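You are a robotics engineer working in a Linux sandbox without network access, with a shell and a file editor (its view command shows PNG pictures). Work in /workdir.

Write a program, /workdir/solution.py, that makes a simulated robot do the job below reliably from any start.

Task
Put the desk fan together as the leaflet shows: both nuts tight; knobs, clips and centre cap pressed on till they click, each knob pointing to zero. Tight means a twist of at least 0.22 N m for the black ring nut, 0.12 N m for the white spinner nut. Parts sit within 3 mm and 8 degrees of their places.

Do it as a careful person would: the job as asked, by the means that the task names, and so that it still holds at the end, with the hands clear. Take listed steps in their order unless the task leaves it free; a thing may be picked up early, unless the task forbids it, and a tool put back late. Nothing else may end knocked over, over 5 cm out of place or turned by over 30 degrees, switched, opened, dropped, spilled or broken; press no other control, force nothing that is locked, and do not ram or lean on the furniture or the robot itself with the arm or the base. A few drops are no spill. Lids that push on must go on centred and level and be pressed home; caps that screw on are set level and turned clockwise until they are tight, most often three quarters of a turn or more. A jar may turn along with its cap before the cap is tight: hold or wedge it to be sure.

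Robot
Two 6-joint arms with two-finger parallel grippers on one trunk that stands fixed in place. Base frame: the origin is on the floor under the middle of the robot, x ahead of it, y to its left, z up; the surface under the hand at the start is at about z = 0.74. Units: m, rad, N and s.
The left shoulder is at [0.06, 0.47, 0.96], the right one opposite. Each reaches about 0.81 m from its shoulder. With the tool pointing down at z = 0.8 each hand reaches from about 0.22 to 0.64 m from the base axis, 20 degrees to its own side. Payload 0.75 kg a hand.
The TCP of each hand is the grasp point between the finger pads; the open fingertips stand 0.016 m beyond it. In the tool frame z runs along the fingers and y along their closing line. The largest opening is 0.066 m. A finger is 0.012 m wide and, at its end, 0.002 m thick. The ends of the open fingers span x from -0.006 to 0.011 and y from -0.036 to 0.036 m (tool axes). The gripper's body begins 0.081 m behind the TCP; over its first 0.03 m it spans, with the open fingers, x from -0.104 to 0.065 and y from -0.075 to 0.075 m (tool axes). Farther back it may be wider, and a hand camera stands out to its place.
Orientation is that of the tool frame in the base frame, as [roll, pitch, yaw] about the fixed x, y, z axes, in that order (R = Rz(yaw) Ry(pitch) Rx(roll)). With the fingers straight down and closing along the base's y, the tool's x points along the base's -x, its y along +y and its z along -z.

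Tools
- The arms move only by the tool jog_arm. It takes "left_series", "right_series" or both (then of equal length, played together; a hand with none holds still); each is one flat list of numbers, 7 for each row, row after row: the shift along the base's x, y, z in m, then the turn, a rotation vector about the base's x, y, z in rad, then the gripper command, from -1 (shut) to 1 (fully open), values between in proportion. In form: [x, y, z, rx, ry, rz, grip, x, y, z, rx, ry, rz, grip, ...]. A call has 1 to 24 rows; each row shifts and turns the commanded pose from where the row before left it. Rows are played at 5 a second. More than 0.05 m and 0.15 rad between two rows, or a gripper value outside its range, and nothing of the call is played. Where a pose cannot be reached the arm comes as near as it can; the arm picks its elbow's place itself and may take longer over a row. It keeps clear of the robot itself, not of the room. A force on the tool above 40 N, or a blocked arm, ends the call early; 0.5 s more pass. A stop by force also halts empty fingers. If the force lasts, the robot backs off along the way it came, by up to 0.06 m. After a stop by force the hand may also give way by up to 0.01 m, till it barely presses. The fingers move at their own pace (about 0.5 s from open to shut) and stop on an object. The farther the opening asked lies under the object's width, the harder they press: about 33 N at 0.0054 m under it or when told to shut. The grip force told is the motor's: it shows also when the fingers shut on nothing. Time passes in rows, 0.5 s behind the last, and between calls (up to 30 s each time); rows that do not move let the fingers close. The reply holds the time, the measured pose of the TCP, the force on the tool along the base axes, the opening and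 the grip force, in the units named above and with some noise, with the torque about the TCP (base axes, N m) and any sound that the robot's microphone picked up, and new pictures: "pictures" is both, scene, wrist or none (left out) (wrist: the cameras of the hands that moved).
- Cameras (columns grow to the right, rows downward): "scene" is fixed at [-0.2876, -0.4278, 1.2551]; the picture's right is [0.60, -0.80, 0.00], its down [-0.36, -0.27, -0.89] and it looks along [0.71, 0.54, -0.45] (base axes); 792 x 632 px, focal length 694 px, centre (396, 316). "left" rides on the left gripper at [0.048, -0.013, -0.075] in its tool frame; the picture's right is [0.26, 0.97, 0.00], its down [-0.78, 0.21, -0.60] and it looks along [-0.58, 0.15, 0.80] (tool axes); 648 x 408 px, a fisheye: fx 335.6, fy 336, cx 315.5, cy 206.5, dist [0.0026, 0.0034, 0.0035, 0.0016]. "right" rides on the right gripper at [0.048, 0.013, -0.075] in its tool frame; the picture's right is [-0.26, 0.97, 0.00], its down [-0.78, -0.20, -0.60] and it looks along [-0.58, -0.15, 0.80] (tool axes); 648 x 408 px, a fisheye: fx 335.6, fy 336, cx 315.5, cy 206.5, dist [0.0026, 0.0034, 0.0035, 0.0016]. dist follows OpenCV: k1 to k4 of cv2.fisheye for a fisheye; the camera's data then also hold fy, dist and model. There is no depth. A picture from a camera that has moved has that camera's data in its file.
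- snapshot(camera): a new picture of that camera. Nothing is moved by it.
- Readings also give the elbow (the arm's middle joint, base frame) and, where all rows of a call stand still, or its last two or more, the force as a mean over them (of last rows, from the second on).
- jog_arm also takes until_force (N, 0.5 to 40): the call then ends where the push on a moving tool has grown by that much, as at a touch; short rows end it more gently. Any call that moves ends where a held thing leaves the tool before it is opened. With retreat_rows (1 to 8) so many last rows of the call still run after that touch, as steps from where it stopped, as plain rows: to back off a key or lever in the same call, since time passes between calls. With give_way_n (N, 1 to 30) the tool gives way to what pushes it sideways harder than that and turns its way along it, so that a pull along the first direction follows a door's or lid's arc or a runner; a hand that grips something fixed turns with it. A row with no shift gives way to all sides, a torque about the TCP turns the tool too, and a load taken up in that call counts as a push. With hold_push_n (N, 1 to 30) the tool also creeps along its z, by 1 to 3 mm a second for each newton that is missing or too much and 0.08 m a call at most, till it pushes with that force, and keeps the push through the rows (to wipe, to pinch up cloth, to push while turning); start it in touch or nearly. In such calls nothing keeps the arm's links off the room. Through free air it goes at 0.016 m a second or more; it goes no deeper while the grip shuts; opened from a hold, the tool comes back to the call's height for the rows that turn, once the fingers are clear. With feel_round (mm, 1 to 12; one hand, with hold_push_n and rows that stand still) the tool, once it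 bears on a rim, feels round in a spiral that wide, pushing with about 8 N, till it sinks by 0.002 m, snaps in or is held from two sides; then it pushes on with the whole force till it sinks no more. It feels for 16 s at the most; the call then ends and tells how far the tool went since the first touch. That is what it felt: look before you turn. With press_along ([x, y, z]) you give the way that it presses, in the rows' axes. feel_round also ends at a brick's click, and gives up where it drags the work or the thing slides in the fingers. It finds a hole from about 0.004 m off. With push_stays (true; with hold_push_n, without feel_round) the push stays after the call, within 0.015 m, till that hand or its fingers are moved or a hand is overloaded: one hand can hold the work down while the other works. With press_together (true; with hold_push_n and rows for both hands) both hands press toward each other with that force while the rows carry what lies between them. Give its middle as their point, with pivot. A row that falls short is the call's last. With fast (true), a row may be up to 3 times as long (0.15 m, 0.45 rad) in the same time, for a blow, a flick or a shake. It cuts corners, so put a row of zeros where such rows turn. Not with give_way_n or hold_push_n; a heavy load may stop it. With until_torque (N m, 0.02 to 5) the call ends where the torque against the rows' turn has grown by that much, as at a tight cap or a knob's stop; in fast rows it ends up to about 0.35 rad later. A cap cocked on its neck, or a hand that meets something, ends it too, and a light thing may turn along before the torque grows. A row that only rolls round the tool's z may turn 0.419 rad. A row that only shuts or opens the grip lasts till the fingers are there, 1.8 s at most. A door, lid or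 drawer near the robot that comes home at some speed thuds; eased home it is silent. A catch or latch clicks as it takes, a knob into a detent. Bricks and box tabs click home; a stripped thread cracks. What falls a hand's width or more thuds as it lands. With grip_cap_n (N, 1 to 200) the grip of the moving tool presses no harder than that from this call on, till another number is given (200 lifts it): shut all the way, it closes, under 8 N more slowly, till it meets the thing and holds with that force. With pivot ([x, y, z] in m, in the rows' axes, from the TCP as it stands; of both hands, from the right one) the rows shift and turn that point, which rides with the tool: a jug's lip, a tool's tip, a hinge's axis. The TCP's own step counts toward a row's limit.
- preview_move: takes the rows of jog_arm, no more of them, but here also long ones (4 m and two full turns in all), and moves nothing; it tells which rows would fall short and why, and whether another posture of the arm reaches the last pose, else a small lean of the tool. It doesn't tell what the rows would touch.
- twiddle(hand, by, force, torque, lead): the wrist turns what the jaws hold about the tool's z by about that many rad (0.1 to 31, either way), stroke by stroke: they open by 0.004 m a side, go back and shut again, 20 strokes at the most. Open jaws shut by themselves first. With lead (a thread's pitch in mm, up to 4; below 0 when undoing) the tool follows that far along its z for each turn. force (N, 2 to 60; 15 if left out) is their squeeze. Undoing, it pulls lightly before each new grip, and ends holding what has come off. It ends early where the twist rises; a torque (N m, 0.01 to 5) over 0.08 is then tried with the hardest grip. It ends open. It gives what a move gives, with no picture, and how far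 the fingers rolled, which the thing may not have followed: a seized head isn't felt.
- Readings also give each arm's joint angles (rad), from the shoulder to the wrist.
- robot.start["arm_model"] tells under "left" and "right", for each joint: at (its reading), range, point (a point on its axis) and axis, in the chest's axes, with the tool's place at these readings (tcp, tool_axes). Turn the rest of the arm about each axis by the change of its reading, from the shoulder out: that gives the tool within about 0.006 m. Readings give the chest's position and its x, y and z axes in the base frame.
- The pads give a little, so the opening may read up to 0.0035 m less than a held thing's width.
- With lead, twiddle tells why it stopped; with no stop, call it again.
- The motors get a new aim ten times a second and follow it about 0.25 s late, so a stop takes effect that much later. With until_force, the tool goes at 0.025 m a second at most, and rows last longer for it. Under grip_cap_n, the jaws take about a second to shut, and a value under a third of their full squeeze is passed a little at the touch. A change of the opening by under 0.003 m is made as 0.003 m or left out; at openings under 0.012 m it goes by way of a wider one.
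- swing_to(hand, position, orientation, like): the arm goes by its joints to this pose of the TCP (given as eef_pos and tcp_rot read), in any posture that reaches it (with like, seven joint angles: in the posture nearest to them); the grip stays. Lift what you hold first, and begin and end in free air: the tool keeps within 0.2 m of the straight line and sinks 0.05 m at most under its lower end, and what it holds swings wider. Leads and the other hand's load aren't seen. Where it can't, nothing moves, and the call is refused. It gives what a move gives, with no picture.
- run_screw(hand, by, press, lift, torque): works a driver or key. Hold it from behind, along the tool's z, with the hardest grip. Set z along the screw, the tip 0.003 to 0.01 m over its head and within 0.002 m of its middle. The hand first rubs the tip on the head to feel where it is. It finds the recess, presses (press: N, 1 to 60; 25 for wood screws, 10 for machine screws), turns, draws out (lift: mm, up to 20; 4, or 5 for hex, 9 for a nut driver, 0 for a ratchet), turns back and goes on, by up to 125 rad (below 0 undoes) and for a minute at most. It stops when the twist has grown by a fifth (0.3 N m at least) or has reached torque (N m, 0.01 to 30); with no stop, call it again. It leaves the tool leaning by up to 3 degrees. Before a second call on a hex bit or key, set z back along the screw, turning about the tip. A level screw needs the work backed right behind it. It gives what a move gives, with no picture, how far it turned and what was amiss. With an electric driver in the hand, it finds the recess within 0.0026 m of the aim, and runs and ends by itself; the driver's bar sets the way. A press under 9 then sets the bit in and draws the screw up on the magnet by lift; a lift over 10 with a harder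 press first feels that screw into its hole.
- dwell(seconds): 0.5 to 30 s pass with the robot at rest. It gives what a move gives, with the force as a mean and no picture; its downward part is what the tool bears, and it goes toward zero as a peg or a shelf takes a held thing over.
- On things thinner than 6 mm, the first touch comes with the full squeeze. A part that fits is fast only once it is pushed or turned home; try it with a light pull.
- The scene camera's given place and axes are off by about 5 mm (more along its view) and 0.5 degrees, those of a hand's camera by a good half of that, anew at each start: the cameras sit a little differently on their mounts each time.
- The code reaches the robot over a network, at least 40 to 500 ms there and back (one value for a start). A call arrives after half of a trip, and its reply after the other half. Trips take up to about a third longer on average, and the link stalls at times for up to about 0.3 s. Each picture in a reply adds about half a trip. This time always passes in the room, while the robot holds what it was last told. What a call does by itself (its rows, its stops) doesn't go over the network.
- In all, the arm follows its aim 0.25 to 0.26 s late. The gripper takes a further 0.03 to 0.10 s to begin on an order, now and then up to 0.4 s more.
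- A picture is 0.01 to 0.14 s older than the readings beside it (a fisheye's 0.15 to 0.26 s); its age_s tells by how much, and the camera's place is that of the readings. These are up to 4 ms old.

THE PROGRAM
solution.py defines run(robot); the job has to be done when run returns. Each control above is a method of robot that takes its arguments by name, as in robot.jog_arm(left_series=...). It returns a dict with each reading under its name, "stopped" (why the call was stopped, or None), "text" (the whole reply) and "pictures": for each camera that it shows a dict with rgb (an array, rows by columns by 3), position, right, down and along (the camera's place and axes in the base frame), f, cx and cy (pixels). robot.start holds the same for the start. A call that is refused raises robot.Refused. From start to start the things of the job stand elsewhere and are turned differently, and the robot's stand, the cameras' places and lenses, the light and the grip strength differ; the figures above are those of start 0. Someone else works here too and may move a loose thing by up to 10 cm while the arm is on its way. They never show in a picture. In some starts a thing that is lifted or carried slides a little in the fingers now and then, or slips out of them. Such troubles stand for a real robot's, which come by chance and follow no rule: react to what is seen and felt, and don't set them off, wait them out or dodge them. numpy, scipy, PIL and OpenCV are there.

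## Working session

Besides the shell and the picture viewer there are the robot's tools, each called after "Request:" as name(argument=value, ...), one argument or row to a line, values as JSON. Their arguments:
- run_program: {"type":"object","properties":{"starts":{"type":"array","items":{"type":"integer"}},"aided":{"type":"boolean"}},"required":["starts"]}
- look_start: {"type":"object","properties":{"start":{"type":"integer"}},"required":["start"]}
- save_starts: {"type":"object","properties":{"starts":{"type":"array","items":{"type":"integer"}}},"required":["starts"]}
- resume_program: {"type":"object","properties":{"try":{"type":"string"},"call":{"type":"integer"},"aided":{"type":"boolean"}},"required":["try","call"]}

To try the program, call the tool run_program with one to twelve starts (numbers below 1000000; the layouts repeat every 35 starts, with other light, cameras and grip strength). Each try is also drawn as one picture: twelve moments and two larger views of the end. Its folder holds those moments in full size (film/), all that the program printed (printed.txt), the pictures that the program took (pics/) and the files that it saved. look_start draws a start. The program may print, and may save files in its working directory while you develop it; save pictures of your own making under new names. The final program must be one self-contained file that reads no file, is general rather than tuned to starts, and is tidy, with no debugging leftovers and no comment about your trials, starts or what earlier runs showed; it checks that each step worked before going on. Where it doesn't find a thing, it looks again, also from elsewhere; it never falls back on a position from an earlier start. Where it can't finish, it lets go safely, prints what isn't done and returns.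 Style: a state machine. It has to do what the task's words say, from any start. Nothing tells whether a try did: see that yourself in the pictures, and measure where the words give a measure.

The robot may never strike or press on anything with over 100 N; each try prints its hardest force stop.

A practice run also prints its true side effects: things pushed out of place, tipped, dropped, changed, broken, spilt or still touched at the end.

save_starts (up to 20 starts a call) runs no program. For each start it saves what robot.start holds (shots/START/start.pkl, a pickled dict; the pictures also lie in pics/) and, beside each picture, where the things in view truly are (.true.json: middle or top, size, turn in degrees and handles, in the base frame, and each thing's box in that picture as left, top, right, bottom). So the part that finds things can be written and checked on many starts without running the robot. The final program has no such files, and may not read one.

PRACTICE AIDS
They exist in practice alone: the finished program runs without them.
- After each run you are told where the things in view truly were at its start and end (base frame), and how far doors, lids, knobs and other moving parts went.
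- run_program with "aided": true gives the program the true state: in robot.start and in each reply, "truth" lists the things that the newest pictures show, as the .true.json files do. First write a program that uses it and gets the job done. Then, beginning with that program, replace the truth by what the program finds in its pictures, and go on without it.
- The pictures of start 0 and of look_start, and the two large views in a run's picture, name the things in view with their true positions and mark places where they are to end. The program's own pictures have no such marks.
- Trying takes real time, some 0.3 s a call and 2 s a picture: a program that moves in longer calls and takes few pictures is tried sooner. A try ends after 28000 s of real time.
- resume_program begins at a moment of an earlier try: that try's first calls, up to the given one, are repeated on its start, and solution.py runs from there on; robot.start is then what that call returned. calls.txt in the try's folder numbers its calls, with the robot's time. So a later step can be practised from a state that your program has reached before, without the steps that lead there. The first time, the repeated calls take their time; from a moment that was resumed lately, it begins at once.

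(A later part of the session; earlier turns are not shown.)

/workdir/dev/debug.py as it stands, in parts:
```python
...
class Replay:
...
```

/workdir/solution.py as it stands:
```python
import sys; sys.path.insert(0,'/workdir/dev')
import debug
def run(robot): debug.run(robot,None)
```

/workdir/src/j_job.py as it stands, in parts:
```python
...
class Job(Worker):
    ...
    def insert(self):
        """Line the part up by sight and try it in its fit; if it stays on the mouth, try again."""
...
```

View /workdir/runs/035_start7/ov/0255.jpg

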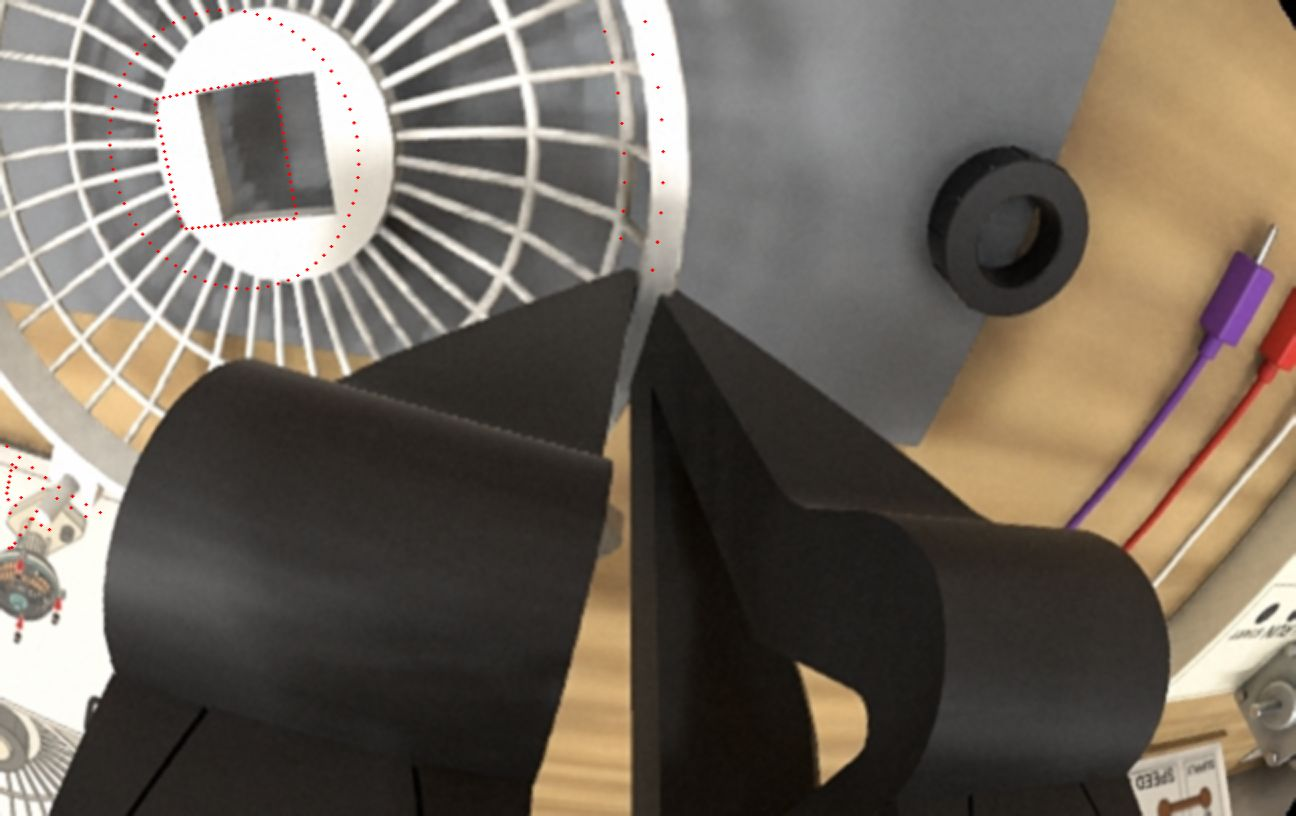

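```bash
cd /workdir && cat runs/017_start24/solution.py | cut -c1-260; cat runs/017_start24/printed.txt | cut -c1-260; cat runs/018_start24/printed.txt | cut -c1-260
```

```text
import sys; sys.path.insert(0,'/workdir/dev')
from xp import *
def run(robot):
    x=X(robot); x.load('k1',True); x.arms['right'].opening=FULL_GAP; x.park(x.arms['right']); a=x.arms['left']; x.link.call('snapshot',camera='scene')
    S=x.tp('stand'); S[2,3]=0.748; W=x.tp('white guard'); W[2,3]=0.748; C=[]
    for ang in np.arange(4)*90*DEG:
        for side in(1,-1):
            G=top_grip(0.0363-0.008,ang+side*90*DEG,0,*(along(ang)[:2]*0.0742))
            for k in range(4):
                seat=placed(0,0,87.8)@round_about(90*k)
                C.append((min(a.slack(a.joints_for(P@G)) for P in(W,pose([0,0,.06])@W,S@seat,pose([0,0,.07])@S@seat)),side,ang/DEG,k,G,seat))
    C.sort(key=lambda c:-c[0]); print([c[:4] for c in C[:6]]); _,_,_,_,G,seat=C[0]
    held=x.pick(a,'white guard',W,G,0.02,h=0.04,hover=0.014); x.tt(a,'white guard')
    T=lambda h:pose([0,0,h])@S@seat
    v=a.view(x.travel(a,T(0.07)@inverse(held),z=0.97,look=True)); st=BODIES['stand']
    S,held=x.both(a,'white guard',held,S,st,seat,'high',v=v,reach=20,sd=(.001,.001,.001,.02,.02,.02))
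    x.settle(a,T(0.062),held,height=.004,tolerance=.001); x.settle(a,T(0.024),held,height=.003,tolerance=.001,quiet=False)
    S,held=x.both(a,'white guard',held,S,st,seat,'mid',sd=(.001,.001,.001,.02,.02,.02))
    x.settle(a,T(0.008),held,height=.0015,tolerance=.0004,quiet=False)
    S,held=x.both(a,'white guard',held,S,st,seat,'low',sd=(.001,.001,.001,.02,.02,.02))
    x.settle(a,T(0.008),held,height=.0015,tolerance=.0004,quiet=False)
    x.keep=(S,held,seat); x.save('w1')
    a.move(T(0.0)@inverse(held),free=False,rest=2,pace=0.002); x.say(a,'down'); print(difference(a.tool@held,T(0))*U)
    S,held=x.both(a,'white guard',held,S,st,seat,'down',sd=(.001,.001,.001,.02,.02,.02))
    a.grip(0.016,look=True); x.say(a,'open','white guard'); a.move(pose([0,0,0.03])@a.tool,rest=2,look=True); x.say(a,'up','white guard','stand'); x.save('w2')
[(np.float64(0.48798505288062244), -1, np.float64(0.0), 2), (np.float64(0.4818906139065041), 1, np.float64(0.0), 2), (np.float64(0.4818906139065041), 1, np.float64(0.0), 3), (np.float64(0.33835992219020694), -1, np.float64(270.0), 3), (np.float64(0.24003738861
  refit white guard [ 1.52  0.27 -0.25  0.02  0.03 -0.39] 0.9 262
   settle 5 [-0.26  0.38 -2.85  0.19 -0.15  0.24]
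   settle 7 [-0.55  0.32  0.73 -0.04  0.02  0.24]
[18] shut t=251.7 p=[482.61 235.26 791.9 ] F=[-6.9, 2.8, 2.5] M=[-0.12, -0.3, 0.0] gap=3.4 gf=31.1 
  inhand [-1.01  1.49  4.79 -3.71  0.54 -1.15] 0.81 222 held [  0.94 -72.14  48.38]
      ('white guard', [([0.554, 0.228, 0.798], 178.0, 4)])
   high dS [ 0.48  0.99 -0.22  0.15  0.12 -0.61] 0.49 284 part-seat [-4.06  0.76 69.53 -0.15 -0.28  0.66] 0.8 224 [([0.355, 0.019, 0.929], 91.0, 1)]
   settle 4 [-0.33 -0.66  2.14 -0.18  0.11 -0.08]
   mid dS [-0.01  0.21 -0.29  0.02  0.01 -0.21] 0.56 283 part-seat [ 0.4   0.48 22.03  0.29 -0.21  0.35] 0.82 215 [([0.36, 0.018, 0.882], 91.0, 0)]
   settle 7 [ 0.93 -0.29  0.72 -0.01 -0.22  0.12]
   low dS [ 0.67 -0.15 -0.47  0.06 -0.27  0.7 ] 0.56 262 part-seat [-1.17  0.4   7.76 -0.25  0.44 -0.8 ] 0.81 199 [([0.359, 0.018, 0.867], 91.0, 0)]
   settle 4 [-0.27 -0.11  0.26 -0.05  0.25  0.18]
saved w1 at call 43
[44] down t=293.1 p=[362.45  92.97 879.79] F=[0.6, 0.0, 3.2] M=[0.13, 0.19, -0.05] gap=3.4 gf=30.9 
[ 0.38 -0.26  0.78 -0.02 -0.13  0.01]
   down dS [-0.14  0.03  0.16 -0.07  0.04 -0.17] 0.56 248 part-seat [ 0.46 -0.58  0.96 -0.37 -0.07  0.07] 0.78 162 [([0.36, 0.017, 0.861], 91.0, 1)]
[46] open t=295.3 p=[360.92  91.82 878.83] F=[-1.6, 2.2, 2.4] M=[-0.02, 0.07, 0.03] gap=16.3 gf=0.0 
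      white guard [([0.36, 0.017, 0.86], 91.0, 0)]
[47] up t=297.2 p=[360.74  88.31 910.28] F=[2.1, -1.1, -4.7] M=[-0.23, -0.12, 0.02] gap=16.3 gf=0.1 
      white guard [([0.36, 0.017, 0.86], 91.0, 0)]
      stand [([0.338, 0.017, 0.82], -89.0, 0)]
saved w2 at call 47
  refit ring nut [ 3.95 -0.64 -0.05 -0.02 -0.    0.  ] 0.85 135
   settle 5 [-0.12  0.41  0.56 -0.32 -0.05  0.06]
   settle 2 [ 0.43 -0.52 -0.3  -0.11  0.26 -0.23]
[10] shut t=316.3 p=[566.54 362.68 766.66] F=[5.2, -1.2, -0.1] M=[-0.11, -0.2, 0.03] gap=38.0 gf=30.8 
  inhand [-0.23  0.53  0.35 -0.64 -1.78 -0.02] 0.8 105 held [-0.69  0.07 18.64]
      ('ring nut', [([0.564, 0.365, 0.786], -2.0, 0)])
   high dS [-1.76 -0.23  0.56  0.3   0.4   0.13] 0.65 530 part-seat [-2.37  1.03 43.74 -0.58 -0.46 -0.41] 0.81 104 [([0.358, 0.019, 0.904], -46.0, 2)]
   settle 5 [-0.75  0.24 -0.6   0.18  0.16 -0.06]
   low dS [ 0.49 -0.61  0.18 -0.32 -0.14 -0.07] 0.59 465 part-seat [ 0.53 -0.27  4.37  0.73 -0.53  0.13] 0.78 98 [([0.361, 0.017, 0.865], -45.0, 3)]
   settle 7 [-0.21 -1.35  0.85 -0.16  0.29 -0.17]
saved r1 at call 32
[33] feel t=365.5 p=[359.96  17.08 864.01] F=[0.5, -1.8, 0.4] M=[-0.04, 0.03, -0.01] gap=37.6 gf=31.2 the left tool went since the first touch: [-0.0018, 0.0006, -0.0061] | stopped in row 2 (left hand): it sank and bears again, or is held from two sides; the c
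[ 0.35 -0.94 -8.94 -1.7  -1.91 -0.03]
   in dS [-0.19  0.02 -0.09 -0.08 -0.19 -0.61] 0.61 460 part-seat [ 0.68 -0.55 -8.13 -1.83 -1.61  0.59] 0.84 97 [([0.36, 0.017, 0.852], -42.0, 0)]
saved r2 at call 34
[35] twiddle t=382.5 p=[359.6   19.07 862.91] F=[-1.8, 2.1, 0.4] M=[-0.12, -0.04, 0.03] gap=57.8 gf=0.1 fingers rolled: 3.002 | strokes: 3
[  0.12   1.14  -9.22  -2.87  -1.18 -50.98]
      ('ring nut', [([0.36, 0.017, 0.851], 147.0, 0)]) ('stand', [([0.338, 0.017, 0.82], -89.0, 0)])
[37] twiddle t=407.8 p=[359.81  19.87 859.89] F=[0.6, -0.2, 0.8] M=[0.1, 0.12, 0.04] gap=58.1 gf=0.1 fingers rolled: 3.002 | strokes: 4
[  -0.1     2.06  -12.24   -3.5    -0.01 -116.83]
      ('ring nut', [([0.361, 0.019, 0.851], -25.0, 0)]) ('stand', [([0.339, 0.019, 0.82], -89.0, 0)])
[39] twiddle t=447.6 p=[358.96  21.25 860.92] F=[4.3, -5.4, 0.9] M=[0.23, 0.15, 0.05] gap=38.8 gf=17.8 fingers rolled: 2.164 | strokes: 5 | stopped: the arm has no room for the strokes
[  -1.09    3.86  -11.22   -3.57    1.72 -159.59]
      ('ring nut', [([0.361, 0.019, 0.851], -149.0, 0)]) ('stand', [([0.339, 0.019, 0.82], -89.0, 0)])
[41] twiddle t=509.9 p=[357.52  19.6  863.29] F=[-0.4, 2.0, 2.2] M=[0.19, 0.03, -0.04] gap=65.7 gf=0.0 fingers rolled: 2.985 | strokes: 3
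[  -2.35    2.12   -8.85   -2.85    1.09 -147.29]
      ('ring nut', [([0.361, 0.02, 0.85], 45.0, 0)]) ('stand', [([0.339, 0.019, 0.82], -88.0, 0)])
[43] twiddle t=542.9 p=[361.02  20.14 860.04] F=[2.0, -3.4, 0.3] M=[0.15, 0.16, -0.01] gap=59.3 gf=0.1 fingers rolled: 3.002 | strokes: 4
[   1.13    2.69  -12.1    -2.86    1.23 -136.91]
      ('ring nut', [([0.361, 0.02, 0.85], -123.0, 0)]) ('stand', [([0.339, 0.019, 0.82], -89.0, 0)])
```

```bash
cd /workdir && python - <<'E'
import cv2,numpy as np
ims=[cv2.imread(f'runs/035_start24/pics/{n}_left.png') for n in ('167','180')]+[cv2.imread(f'runs/035_start7/pics/{n}_left.png') for n in ('241','263')]
cv2.imwrite('view/a.jpg',np.vstack([np.hstack(ims[:2]),np.hstack(ims[2:])]))
E
```

```text
[ WARN:0@0.011] global loadsave.cpp:275 findDecoder imread_('runs/035_start24/pics/167_left.png'): can't open/read file: check file path/integrity
[ WARN:0@0.011] global loadsave.cpp:275 findDecoder imread_('runs/035_start24/pics/180_left.png'): can't open/read file: check file path/integrity
[ WARN:0@0.011] global loadsave.cpp:275 findDecoder imread_('runs/035_start7/pics/241_left.png'): can't open/read file: check file path/integrity
[ WARN:0@0.011] global loadsave.cpp:275 findDecoder imread_('runs/035_start7/pics/263_left.png'): can't open/read file: check file path/integrity
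Traceback (most recent call last):
  File "<stdin>", line 3, in <module>
cv2.error: OpenCV(4.12.0) :-1: error: (-5:Bad argument) in function 'imwrite'
> Overload resolution failed:
>  - img data type = object is not supported
>  - Expected Ptr<cv::UMat> for argument 'img'
```

View /workdir/view/a.jpg

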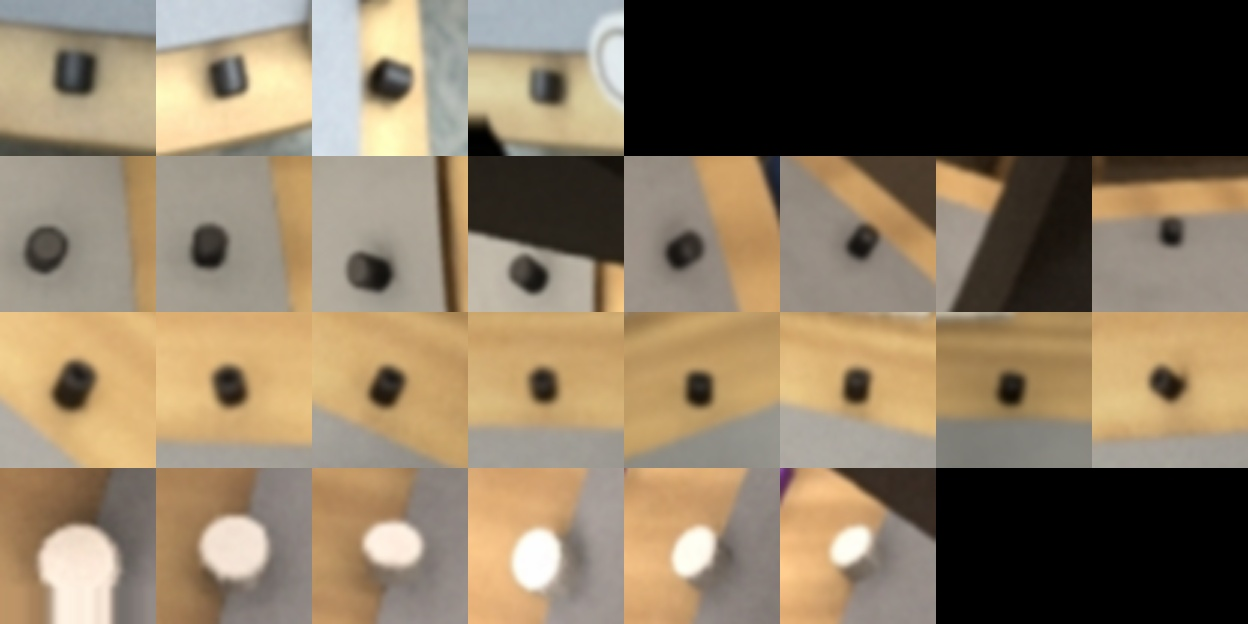

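```bash
cd /workdir && ls runs/035_start24/pics | wc -l; ls runs/035_start24/pics | sed -n '1,12p;120,135p' | tr '\n' ' '; cat runs/035_start24/pics/0{10,11}_*.json | head -c 900; echo; grep -h -o "gap=[-0-9.]* gf=[0-9.]*" runs/0[0-3]*/printed.txt | awk -F'[= ]' '$4>10 && ($2<0.006 || ($2>=0.1 && $2<6))' | sort | uniq -c | sort -rn | head -20; grep "shut" runs/035_start24/log.txt | cut -c1-120
```

```text
682
000_left.json 000_left.png 000_right.json 000_right.png 000_scene.json 000_scene.png 004_left.json 004_left.png 005_left.json 005_left.png 006_left.json 006_left.png 134_left.png 135_left.json 135_left.png 140_left.json 140_left.png 144_left.json 144_left.png 146_left.json 146_left.png 148_left.json 148_left.png 150_left.json 150_left.png 156_left.json 156_left.png 158_right.json {"position": [0.2223, 0.1302, 1.0686], "right": [0.0042, 1.0, 0.0047], "down": [0.8045, -0.0061, 0.5939], "along": [0.5939, 0.0012, -0.8045], "f": 335.6, "cx": 315.5, "cy": 206.5, "fy": 336.0, "dist": [0.0026, 0.0034, 0.0035, 0.0016], "model": "fisheye", "age_s": 0.158}
      1 gap=3.4 gf=31.1
      1 gap=3.4 gf=30.9
[41]   shut [32.2 -0.3 83.8] F=[-0.2  0.  -1.2] gap=53.6 
[90]   shut [ 9.3  0.1 19.6] F=[-9.7  9.6  3.3] gap=25.1 
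[135]   shut [ 5.1  0.4 20.1] F=[-3.4 -0.2  3.2] gap=24.7 
[177]   shut [  2.9 -74.2  45.1] F=[12.6 -3.9 -0.5] gap=0.8 
[219]   shut [  2.6 -73.5  45.5] F=[-6.9  2.6  1.4] gap=0.8 
[266]   shut [ 2.  74.  43.5] F=[-0.2  0.8  4.7] gap=1.5 
[312]   shut [ 2.2 74.4 43.4] F=[-5.   3.7  2.1] gap=1.5 
[360]   shut [  2.9 -75.   44. ] F=[12.4 -4.3 -0.3] gap=1.1 
[403]   shut [ 1.7 74.7 44.2] F=[ 8.2 -4.7  0. ] gap=0.8 
[453]   shut [  2.4 -74.3  45.7] F=[ 6.1 -1.  -0.4] gap=0.8 
[494]   shut [  1.1 -74.6  44. ] F=[-2.7  1.   4.7] gap=1.1 
[542]   shut [ 3.  74.2 45.1] F=[-3.4  1.   0.4] gap=0.8 cat: 'runs/035_start24/pics/010_*.json': No such file or directory
```

```bash
cd /workdir && cat > /tmp/q.py <<'E'
import sys; sys.path.insert(0,'/workdir/dev')
from debug import *
r=Replay('runs/035_start24',0,0)
for n in list(range(0,8))+list(range(90,100))+[167]: print(n,r.R[n][1],r.R[n][3].get('taken'),list(r.R[n][3]['pictures']),[k for k in r.R[n][3] if not k.startswith(('left','right'))])
print(r.R[167][3]['text'])
E
python /tmp/q.py; ls runs/035_start24/pics/*.png | sed -n 1,70p | xargs -n1 basename | tr '\n' ' '
```

```text
0 start None ['scene', 'right', 'left'] ['stopped', 'text', 'time_s', 'chest position', 'chest axes', 'truth', 'pictures', 'arm_model']
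1 jog_arm None [] ['stopped', 'text', 'time_s', 'chest position', 'chest axes', 'truth', 'pictures']
2 jog_arm None [] ['stopped', 'text', 'time_s', 'chest position', 'chest axes', 'truth', 'pictures']
3 jog_arm None ['left'] ['stopped', 'text', 'time_s', 'chest position', 'chest axes', 'truth', 'pictures']
4 jog_arm None ['left'] ['stopped', 'text', 'time_s', 'chest position', 'chest axes', 'truth', 'pictures']
5 jog_arm None ['left'] ['stopped', 'text', 'time_s', 'chest position', 'chest axes', 'truth', 'pictures']
6 jog_arm None ['left'] ['stopped', 'text', 'time_s', 'chest position', 'chest axes', 'truth', 'pictures']
7 jog_arm None ['left'] ['stopped', 'text', 'time_s', 'chest position', 'chest axes', 'truth', 'pictures']
90 jog_arm None [] ['stopped', 'text', 'time_s', 'chest position', 'chest axes', 'truth', 'pictures']
91 jog_arm None ['left'] ['stopped', 'text', 'time_s', 'chest position', 'chest axes', 'truth', 'pictures']
92 jog_arm None [] ['stopped', 'text', 'time_s', 'chest position', 'chest axes', 'truth', 'pictures']
93 jog_arm None ['left'] ['stopped', 'text', 'time_s', 'chest position', 'chest axes', 'truth', 'pictures']
94 jog_arm None [] ['stopped', 'text', 'time_s', 'chest position', 'chest axes', 'truth', 'pictures']
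95 jog_arm None [] ['stopped', 'text', 'time_s', 'chest position', 'chest axes', 'truth', 'pictures']
96 jog_arm None [] ['stopped', 'text', 'time_s', 'chest position', 'chest axes', 'truth', 'pictures']
97 snapshot  ['left'] ['stopped', 'text', 'taken', 'truth', 'pictures']
98 jog_arm None [] ['stopped', 'text', 'time_s', 'chest position', 'chest axes', 'truth', 'pictures']
99 jog_arm None [] ['stopped', 'text', 'time_s', 'chest position', 'chest axes', 'truth', 'pictures']
167 jog_arm None ['left'] ['stopped', 'text', 'time_s', 'chest position', 'chest axes', 'truth', 'pictures']
time_s: 468.4
left_eef_pos: [0.5807, 0.3016, 0.8288]
left_tcp_rot: [-3.108, -0.019, 2.852]
left_contact_force: [-11.5, 3.6, 0.4]
left_mean force: [-10.63, 3.53, 0.3]
left_torque: [-0.04, -0.23, 0.04]
left_finger_gap: 0.019
left_gripper_force: 0.0
left_joint angles: [0.3, 0.845, 0.0, 1.019, 0.033, 1.299, 0.002]
left_elbow: [0.3119, 0.3919, 1.1151]
right_eef_pos: [0.2822, -0.4196, 1.019]
right_tcp_rot: [3.131, 0.025, 3.108]
right_contact_force: [3.2, 1.8, 0.4]
right_mean force: [3.45, 0.97, 0.02]
right_torque: [-0.02, -0.08, 0.0]
right_finger_gap: 0.0365
right_gripper_force: 0.1
right_joint angles: [0.22, -0.443, 0.0, 2.142, 0.003, 1.419, 0.251]
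right_elbow: [-0.013, -0.4862, 1.257]
left joints allow a turn about the tool's z of: [2.967, -2.967]
chest position: [-0.0001, 0.0001, 0.96]
chest axes: [[1.0, 0.0, 0.0], [0.0, 1.0, 0.0], [0.0, 0.0, 1.0]]
000_left.png 000_right.png 000_scene.png 004_left.png 005_left.png 006_left.png 008_left.png 009_left.png 011_left.png 014_right.png 015_right.png 016_right.png 018_right.png 019_right.png 021_right.png 022_right.png 024_right.png 025_right.png 027_right.png 030_left.png 031_left.png 033_left.png 034_left.png 036_left.png 037_left.png 039_left.png 070_left.png 071_left.png 073_left.png 074_left.png 075_left.png 077_left.png 078_left.png 080_right.png 082_right.png 083_right.png 084_right.png 085_right.png 087_right.png 088_right.png 090_right.png 091_right.png 092_right.png 093_right.png 095_right.png 096_right.png 100_left.png 101_left.png 102_left.png 103_left.png 104_left.png 106_left.png 107_left.png 108_left.png 110_left.png 118_left.png 121_left.png 125_left.png 132_left.png 134_left.png 135_left.png 140_left.png 144_left.png 146_left.png 148_left.png 150_left.png 156_left.png 158_right.png 160_right.png 167_right.png 
```

View /workdir/runs/035_start24/ov/0167.jpg

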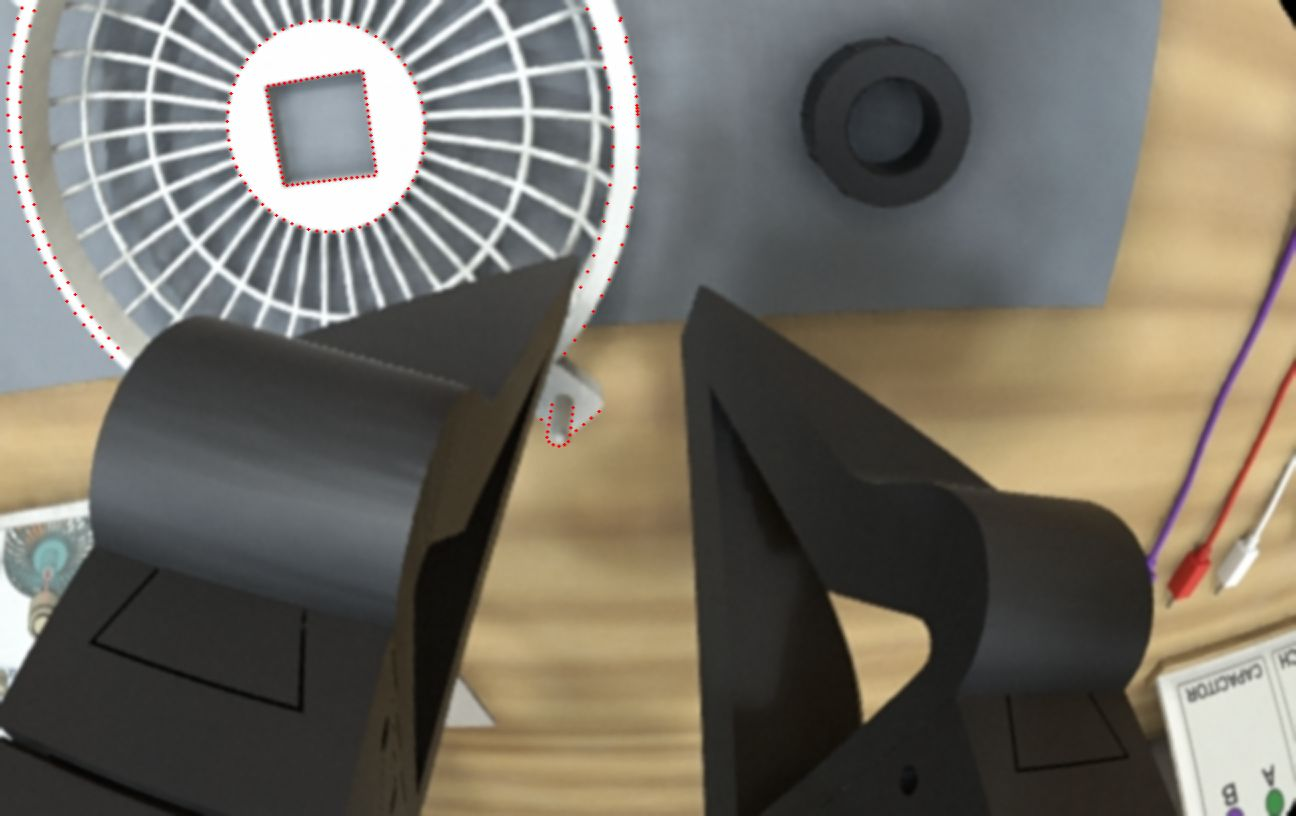

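```bash
cd /workdir && wc -l src/* dev/*.py && cat src/header.txt && cat src/a_geometry.py
```

```text
      0 src/__pycache__
    101 src/a_geometry.py
    190 src/b_shapes.py
    178 src/c_view.py
     58 src/d_fingers.py
    138 src/e_parts.py
    280 src/f_arm.py
    286 src/g_finding.py
    480 src/h_room.py
      7 src/header.txt
    186 src/i_skills.py
    346 src/j_job.py
     39 dev/ba0.py
     27 dev/ba1.py
     24 dev/ba2.py
     85 dev/base.py
     12 dev/build.py
   2250 dev/built.py
     16 dev/cam.py
     30 dev/data.py
    125 dev/debug.py
     49 dev/g_finger.py
     45 dev/g_finger0.py
     49 dev/g_parts.py
     23 dev/g_prop.py
     16 dev/g_prop2.py
     48 dev/g_small.py
     12 dev/g_small0.py
     26 dev/g_stand.py
     25 dev/g_stand2.py
     31 dev/g_stand3.py
     51 dev/geo.py
     16 dev/id1.py
     17 dev/id2.py
     23 dev/kin.py
     18 dev/lay.py
     18 dev/off.py
     31 dev/off2.py
     18 dev/plot.py
     22 dev/show.py
     24 dev/stiff.py
     16 dev/sv.py
     40 dev/t_cal.py
     12 dev/t_crop.py
     16 dev/t_find.py
     23 dev/t_hole.py
     11 dev/t_map.py
     35 dev/t_plan.py
      8 dev/t_scene.py
      9 dev/t_why.py
     14 dev/trace.py
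    129 dev/xp.py
     13 dev/zoom.py
   5746 totalwc: src/__pycache__: Is a directory
```

```bash
cd /workdir && ls src && cat src/j_job.py
```

```text
__pycache__
a_geometry.py
b_shapes.py
c_view.py
d_fingers.py
e_parts.py
f_arm.py
g_finding.py
h_room.py
header.txt
i_skills.py
j_job.py
from i_skills import *  # BUILD-DROP

# ----------------------------------------------------------------------------------------------
# The job as a state machine.  Each state does one step, checks it, and returns the next state.
# ----------------------------------------------------------------------------------------------

CLICKING = (*KNOBS, CLIP, CAP)
LIGHT_GRIP = {RING_NUT: 8, SPINNER_NUT: 6}
TIGHT = {RING_NUT: 0.33, SPINNER_NUT: 0.21}  # N m as read, which takes in the wrist's own friction
MOST_SETBACKS, MOST_PLANS, MOST_STROKES = 8, 24, 24


class Job(Worker):
    def __init__(self, robot):
        super().__init__(robot)
        self.surveys = self.clicks = 0
        self.offered = self.fast = False
        self.advance()

    def run(self, state):
        while state:
            self.enter(state)  # DEBUG
            try:
                state = state()
            except Setback as setback:
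                print(f"Setback in step '{state.__name__}': {setback}")
                self.setbacks += 1
                state = None if state == self.give_up else self.recover if self.setbacks <= MOST_SETBACKS else self.give_up
        missing = ORDER[len(self.fan.parts):] if self.room else ORDER
        print("Not done: " + ", ".join(kind.name for kind in missing) if missing else "The fan is put together.")

    def advance(self):
        """Start the counts of attempts afresh, since the job has got on."""
        self.setbacks = self.plans = 0
        self.rejected = []

    def begin(self):
        """Take both arms out of each other's way."""
        self.use(self.arms[1])
        return self.survey

    def survey(self):
        """Look the table over, and find the fan and the parts that are still loose."""
        lost = self.plan.thing.middle if self.plan and self.setbacks > 1 else None
        views = self.sweep((0, 25, -25)[self.setbacks % 3])
        if self.room and self.fan.has(WHITE_GUARD):
            closer = self.circle(apply(self.fan.pose, 60 * MM * UP), 0.27, 4)
            self.fan.pose = levelled(self.fan.pose)
            self.find_fan(closer[-1], reach=15 * MM)
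            views, things = views + closer, []
        else:
            self.calibrate(views)
            things = self.room.things
        if lost is not None:
            views += self.circle(np.r_[lost[:2], BOARD_Z], 0.22, 3)
        wanted = [kind for kind in ORDER[len(self.fan.parts):] if all(thing.kind is not kind for thing in things)]
        doubted = [thing for thing in self.rejected if thing.kind.small
                   and sum(thing.covers(other.middle) for other in self.rejected) > 1]
        found = find_things(views, wanted, self.room.board, things + self.fan.pieces + doubted)
        self.room = Room(self.arms, self.room.board, self.fan, things + found)
        self.surveyed()  # DEBUG
        if len(found) < len(wanted) and self.setbacks < 2:
            raise Setback("not all parts are in sight")
        return self.choose

    def choose(self):
        """Decide what to move next, with which arm and where to."""
        if len(self.fan.parts) == len(ORDER):
            return self.finish
        self.plans += 1
        if self.plans > MOST_PLANS:
            return self.give_up
        self.fan.pose, self.offered, self.fast = levelled(self.fan.pose), False, False
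        plan, self.room.near = self.room.next_plan(), None
        if plan is None:
            raise Setback(f"there is no way to get the {self.fan.due.name} to its place")
        self.use(plan.arm)
        self.plan, self.arm.opening = plan, plan.thing.kind.opening
        self.planned()  # DEBUG
        return self.rehearse if plan.mounts and self.kind in GUARDS else self.approach

    def rehearse(self):
        """A guard in the hand hides the fan, so look at the fan first from where the hand will be."""
        seat = SEATS[self.kind]
        self.find_fan(self.look_from(raised(self.plan.end, seat.mouth - seat.end + 5 * MM)), reach=12 * MM)
        return self.approach

    def approach(self):
        """Look at the part from some way off and from just above it."""
        plan, arm, hover = self.plan, self.arm, self.kind.hover
        posture = arm.joints_for(raised(plan.grasp, hover))
        vantages = sorted(self.room.vantages(arm, plan.thing.middle, 0.2), key=lambda tool: norm(arm.joints_for(tool) - posture))
        views = [self.look_from(tool) for tool in vantages[:1]]
        if not views or self.recognise(views, 20 * MM):
            views.append(self.look_from(raised(plan.grasp, hover)))
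            if self.recognise(views, 8 * MM if vantages else 20 * MM):
                return self.take
        self.room.near = plan
        return self.choose

    def take(self):
        """Close the fingers on the part, lift it, and see how it sits in the hand."""
        arm, grasp, kind = self.arm, self.plan.grasp, self.kind
        arm.settle(raised(grasp, (20 if kind is STAND else 12) * MM), height=3 * MM)
        arm.move(grasp, rest=1, pace=0.012)
        arm.settle(grasp, tolerance=1 * MM)
        held = inverse(arm.tool) @ self.plan.thing.pose
        arm.grip(0, rest=3, grip_cap_n=200)
        self.note("shut", held[:3, 3] / MM)  # DEBUG
        if not self.grips:
            raise Setback(f"the fingers have missed the {kind.name}")
        if kind is STAND:
            return self.shove
        self.held = as_held(kind, held)
        self.find_held(self.rise(30 * MM), 2 * MM, 0.03)
        return self.carry

    def shove(self):
        """Slide or turn the stand on the board, taking some of its weight."""
        arm, stand = self.arm, self.plan.thing
        held = inverse(levelled(stand.pose)) @ arm.tool
        for where in self.plan.goal:
            arm.move(raised(where @ held, 4 * MM), free=False, pace=0.005, rest=1)
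            self.fan.pose = stand.pose = levelled(arm.tool @ inverse(held))
        arm.relax()
        self.open(STAND.opening)
        self.recognise([self.rise(STAND.hover)], 20 * MM)
        if self.room.stand_legs():
            return self.choose
        self.advance()
        return self.survey

    def carry(self):
        """Settle where the part can go, the way it sits in the hand."""
        thing, room = self.plan.thing, self.room
        thing.pose = self.arm.tool @ self.held
        if self.plan.mounts:
            plan = (room.mounting(thing, self.arm, self.plan.seat) or room.mounting(thing, self.arm)
                    or room.ferrying(thing, holder=self.arm))
            if plan is None:
                self.plan.seat, self.plan.end = None, self.plan.grasp
            else:
                plan.grasp, self.plan = self.plan.grasp, plan
        return self.offer if self.plan.mounts else self.put_down

    def put_down(self):
        """Set the part on the board, and see how it has come to lie."""
        arm, thing, end, board = self.arm, self.plan.thing, self.plan.end, self.room.board
        self.travel(raised(end, 30 * MM), rest=1)
        skin = apply(end @ self.held, self.kind.skin)
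        clear = min((skin[:, 2] - board.ground(skin)).min(), tip_heights(end, [self.kind.width], board)[0])
        arm.settle(raised(end, 5 * MM - clear), tolerance=2 * MM, height=2 * MM)
        arm.move(raised(arm.tool, -8 * MM), free=False, pace=0.004, rest=1)
        arm.relax()
        thing.pose = arm.tool @ self.held
        self.open(self.kind.release)
        self.recognise([self.rise(self.kind.hover)], 20 * MM)
        return self.choose

    def offer(self):
        """Bring the part over its seat, and down to the mouth of the fit."""
        seat = SEATS[self.kind]
        self.clicks, self.strokes = self.link.clicks, 0
        self.find_both(self.look_from(self.at_height(seat.top + 12 * MM) @ inverse(self.held)), 12 * MM)
        self.offered = True
        if seat.top > seat.mouth:
            self.arm.settle(self.at_height(seat.top + 6 * MM), self.held, 1 * MM, 3 * MM)
        return self.insert

    def insert(self):
        """Line the part up by sight and try it in its fit; if it stays on the mouth, try again."""
        arm, seat = self.arm, SEATS[self.kind]
        depth, lever = min(5 * MM, seat.mouth - seat.rest), 0.12 if self.kind in GUARDS else 0.02
        for attempt in range(5):
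            arm.settle(self.at_height(seat.mouth + 4 * MM), self.held, 1 * MM, 2 * MM, lever)
            self.find_both(arm.look())
            arm.settle(self.at_height(seat.mouth + 3 * MM), self.held, 0.5 * MM, 1.5 * MM, lever)
            self.note("aimed", difference(arm.tool @ self.held, self.at_height(seat.mouth)) / MM, look=True)  # DEBUG
            short = self.lower(seat.mouth - depth - 1 * MM)
            self.note("probed", round(short / MM, 1), look=True)  # DEBUG
            if short > depth / 2 + 1 * MM and attempt and self.kind not in GUARDS:
                arm.feel(self.held)
                self.note("felt", look=True)  # DEBUG
            self.find_both(arm.look())
            if self.height_of(arm.tool @ self.held) < seat.mouth - depth / 2:
                return self.seat
            arm.move(raised(arm.tool, 5 * MM), free=False, pace=0.005)
        raise Setback(f"the {self.kind.name} does not go on")

    def seat(self):
        """Let the part down as far as it goes by itself."""
        seat = SEATS[self.kind]
        for _ in range(3):
            if self.height_of(self.arm.tool @ self.held) < seat.rest + 1 * MM:
                break
            self.lower(seat.rest - 1 * MM)
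        self.note("seated", round((self.height_of(self.arm.tool @ self.held) - seat.rest) / MM, 1), look=True)  # DEBUG
        return self.press if self.kind in CLICKING else self.catch_thread if self.kind in NUTS else self.let_go

    def push(self, frame, forces):
        """Push down ever harder until there is a click."""
        for force in forces:
            if self.link.clicks == self.clicks:
                self.arm.bear(frame, force)
                self.note("bear", force)  # DEBUG
        self.fast = self.link.clicks > self.clicks

    def press(self):
        """Press the held part on."""
        self.push(self.held, (4, 8, 12, 16, 20))
        return self.let_go

    def tap(self):
        """Press the part on with the shut fingertips, which can push harder than the grip holds."""
        arm = self.arm
        tip = placed(TIP_X + np.clip(-60 * arm.tool[2, 0], -4.8, 4.8), 0, TIP_Z)
        top = pose(apply(self.plan.thing.pose, UP * self.kind.height), arm.tool[:3, :3])
        arm.grip(0)
        arm.settle(raised(top, 4 * MM), tip, 0.7 * MM, 1.5 * MM)
        arm.move(raised(arm.tool, -6 * MM), free=False, pace=0.004, rest=1)
        self.push(tip, (8, 14, 20, 25, 30))
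        arm.relax()
        arm.move(raised(arm.tool, 10 * MM), pace=0.01)
        if not self.fast:
            raise Setback(f"the {self.kind.name} does not click")
        return self.let_go

    def catch_thread(self):
        """Give the nut its first turn.  The spinner nut would fall off if its thread had not caught."""
        arm = self.arm
        arm.grip(0, grip_cap_n=8)
        arm.bear(self.held, 2)
        arm.roll(LAST_TWIST - arm.joints[5], until_torque=0.08)
        self.height = self.height_of(arm.tool @ self.held)
        self.note("first stroke", round(self.height / MM, 1), look=True)  # DEBUG
        if self.kind is SPINNER_NUT:
            arm.move(raised(arm.tool, 4 * MM), free=False, pace=0.004, rest=1)
            self.note("pulled", round((self.height_of(arm.tool @ self.held) - self.height) / MM, 1), look=True)  # DEBUG
            if self.height_of(arm.tool @ self.held) > self.height + 2.7 * MM:
                raise Setback("the spinner nut has not caught its thread")
            arm.relax()
        return self.regrip

    def regrip(self):
        """Let go of the nut, turn the wrist back, and centre the fingers on the nut again."""
        arm, seat = self.arm, SEATS[self.kind]
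        self.strokes += 1
        if self.strokes > MOST_STROKES:
            raise Setback(f"the {self.kind.name} does not get tight")
        self.open(self.kind.release + 2 * MM)
        arm.relax()
        view = arm.view(arm.roll(FIRST_TWIST - arm.joints[5], rest=2, pictures="wrist"))
        fit = self.find_on_fan(view, [self.height], (0.4 * MM, 0.4 * MM, 1 * MM), 0.003)
        self.height = np.clip(self.height_of(fit.pose), seat.end, seat.mouth)
        axis, tool = self.fan.pose[:3, 2], arm.tool[:3, :3]
        centre = self.at_height(self.height + self.kind.tips_z + TIP_Z * MM)[:3, 3]
        arm.settle(pose(centre, turn_between(tool[:, 2], -axis) @ tool), tolerance=0.6 * MM)
        return self.screw

    def screw(self):
        """Turn the nut by one stroke of the wrist, with a light grip that lets it run true."""
        arm = self.arm
        arm.grip(0, grip_cap_n=LIGHT_GRIP[self.kind])
        if not self.grips:
            raise Setback(f"the fingers have missed the {self.kind.name}")
        arm.bear(np.eye(4), 1.5, rest=0)
        stopped = arm.roll(LAST_TWIST - arm.joints[5], until_torque=0.08)["stopped"]
        self.note("stroke", self.strokes, round(self.height / MM, 1), round(arm.joints[5], 2))  # DEBUG
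        return self.tighten if stopped else self.regrip

    def tighten(self):
        """Grip hard, hold the stand down, and turn by small steps until the twist is enough."""
        arm, goal = self.arm, TIGHT[self.kind]
        arm.grip(0, grip_cap_n=200)
        arm.bear(np.eye(4), 6, rest=1)
        for _ in range(12):
            twist = -arm.reading("torque") @ arm.read_pose()[:3, 2]
            self.note("twist", round(twist, 3), round(arm.joints[5], 3))  # DEBUG
            if twist >= goal:
                self.fast = True
                return self.let_go
            if arm.joints[5] > JOINT_RANGE[1, 5]:
                break
            arm.roll(np.clip((goal + 0.05 - twist) / 7, 0.01, 0.05))
        return self.regrip

    def let_go(self):
        self.arm.relax()
        self.open(self.kind.release)
        return self.inspect

    def inspect(self):
        """See that the part sits in its place."""
        kind, seat, thing = self.kind, SEATS[self.kind], self.plan.thing
        fit = self.find_on_fan(self.rise(30 * MM), [seat.end, seat.rest, seat.mouth], (1 * MM, 1 * MM, 2 * MM), 0.04)
        thing.pose, self.height = fit.pose, self.height_of(fit.pose)
        miss = difference(inverse(self.fan.pose) @ fit.pose, self.plan.seat)
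        upright = fit.support > 0.3 and norm(miss[:2]) < 2.5 * MM and norm(miss[3:5]) < 6 * DEG
        down = upright and miss[2] < 2.5 * MM
        if self.fast and kind in CLICKING or down and (self.fast or kind not in CLICKING + NUTS):
            self.room.things.remove(thing)
            self.fan.parts.append(Thing(kind, self.plan.seat))
            self.plan, self.offered = None, False
            self.advance()
            return self.choose
        if upright and self.height < (seat.mouth + seat.rest) / 2 + 1 * MM:
            if kind in CLICKING:
                return self.tap
            if kind in NUTS:
                return self.regrip
        self.offered = False
        raise Setback(f"the {kind.name} is not in its place")

    def recover(self):
        """Get the hand clear; then go on with what it holds, or else look afresh."""
        arm = self.arm
        arm.relax()
        if self.held is not None and self.grips:
            arm.grip(0, grip_cap_n=200)
            above = SEATS[self.kind].top + 12 * MM - self.height_of(arm.tool @ self.held) if self.offered else 0
            self.find_held(self.rise(max(above, 15 * MM)), 2 * MM, 0.03)
            self.offered = False
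            return self.carry
        self.open(min(max(arm.opening, arm.gap + 10 * MM), FULL_GAP))
        if self.offered:
            return self.inspect
        if arm.tool[2, 3] < 0.96:
            self.rise(30 * MM)
        return self.survey

    def give_up(self):
        """Set down what is held and withdraw."""
        if self.held is not None and self.grips and not self.offered:
            self.plan.end = self.plan.grasp
            self.put_down()
        self.arm.relax()
        self.open(min(max(self.arm.opening, self.arm.gap + 10 * MM), FULL_GAP))
        return self.finish()

    def finish(self):
        self.park()


def run(robot):
    job = Job(robot)
    job.run(job.begin)
```

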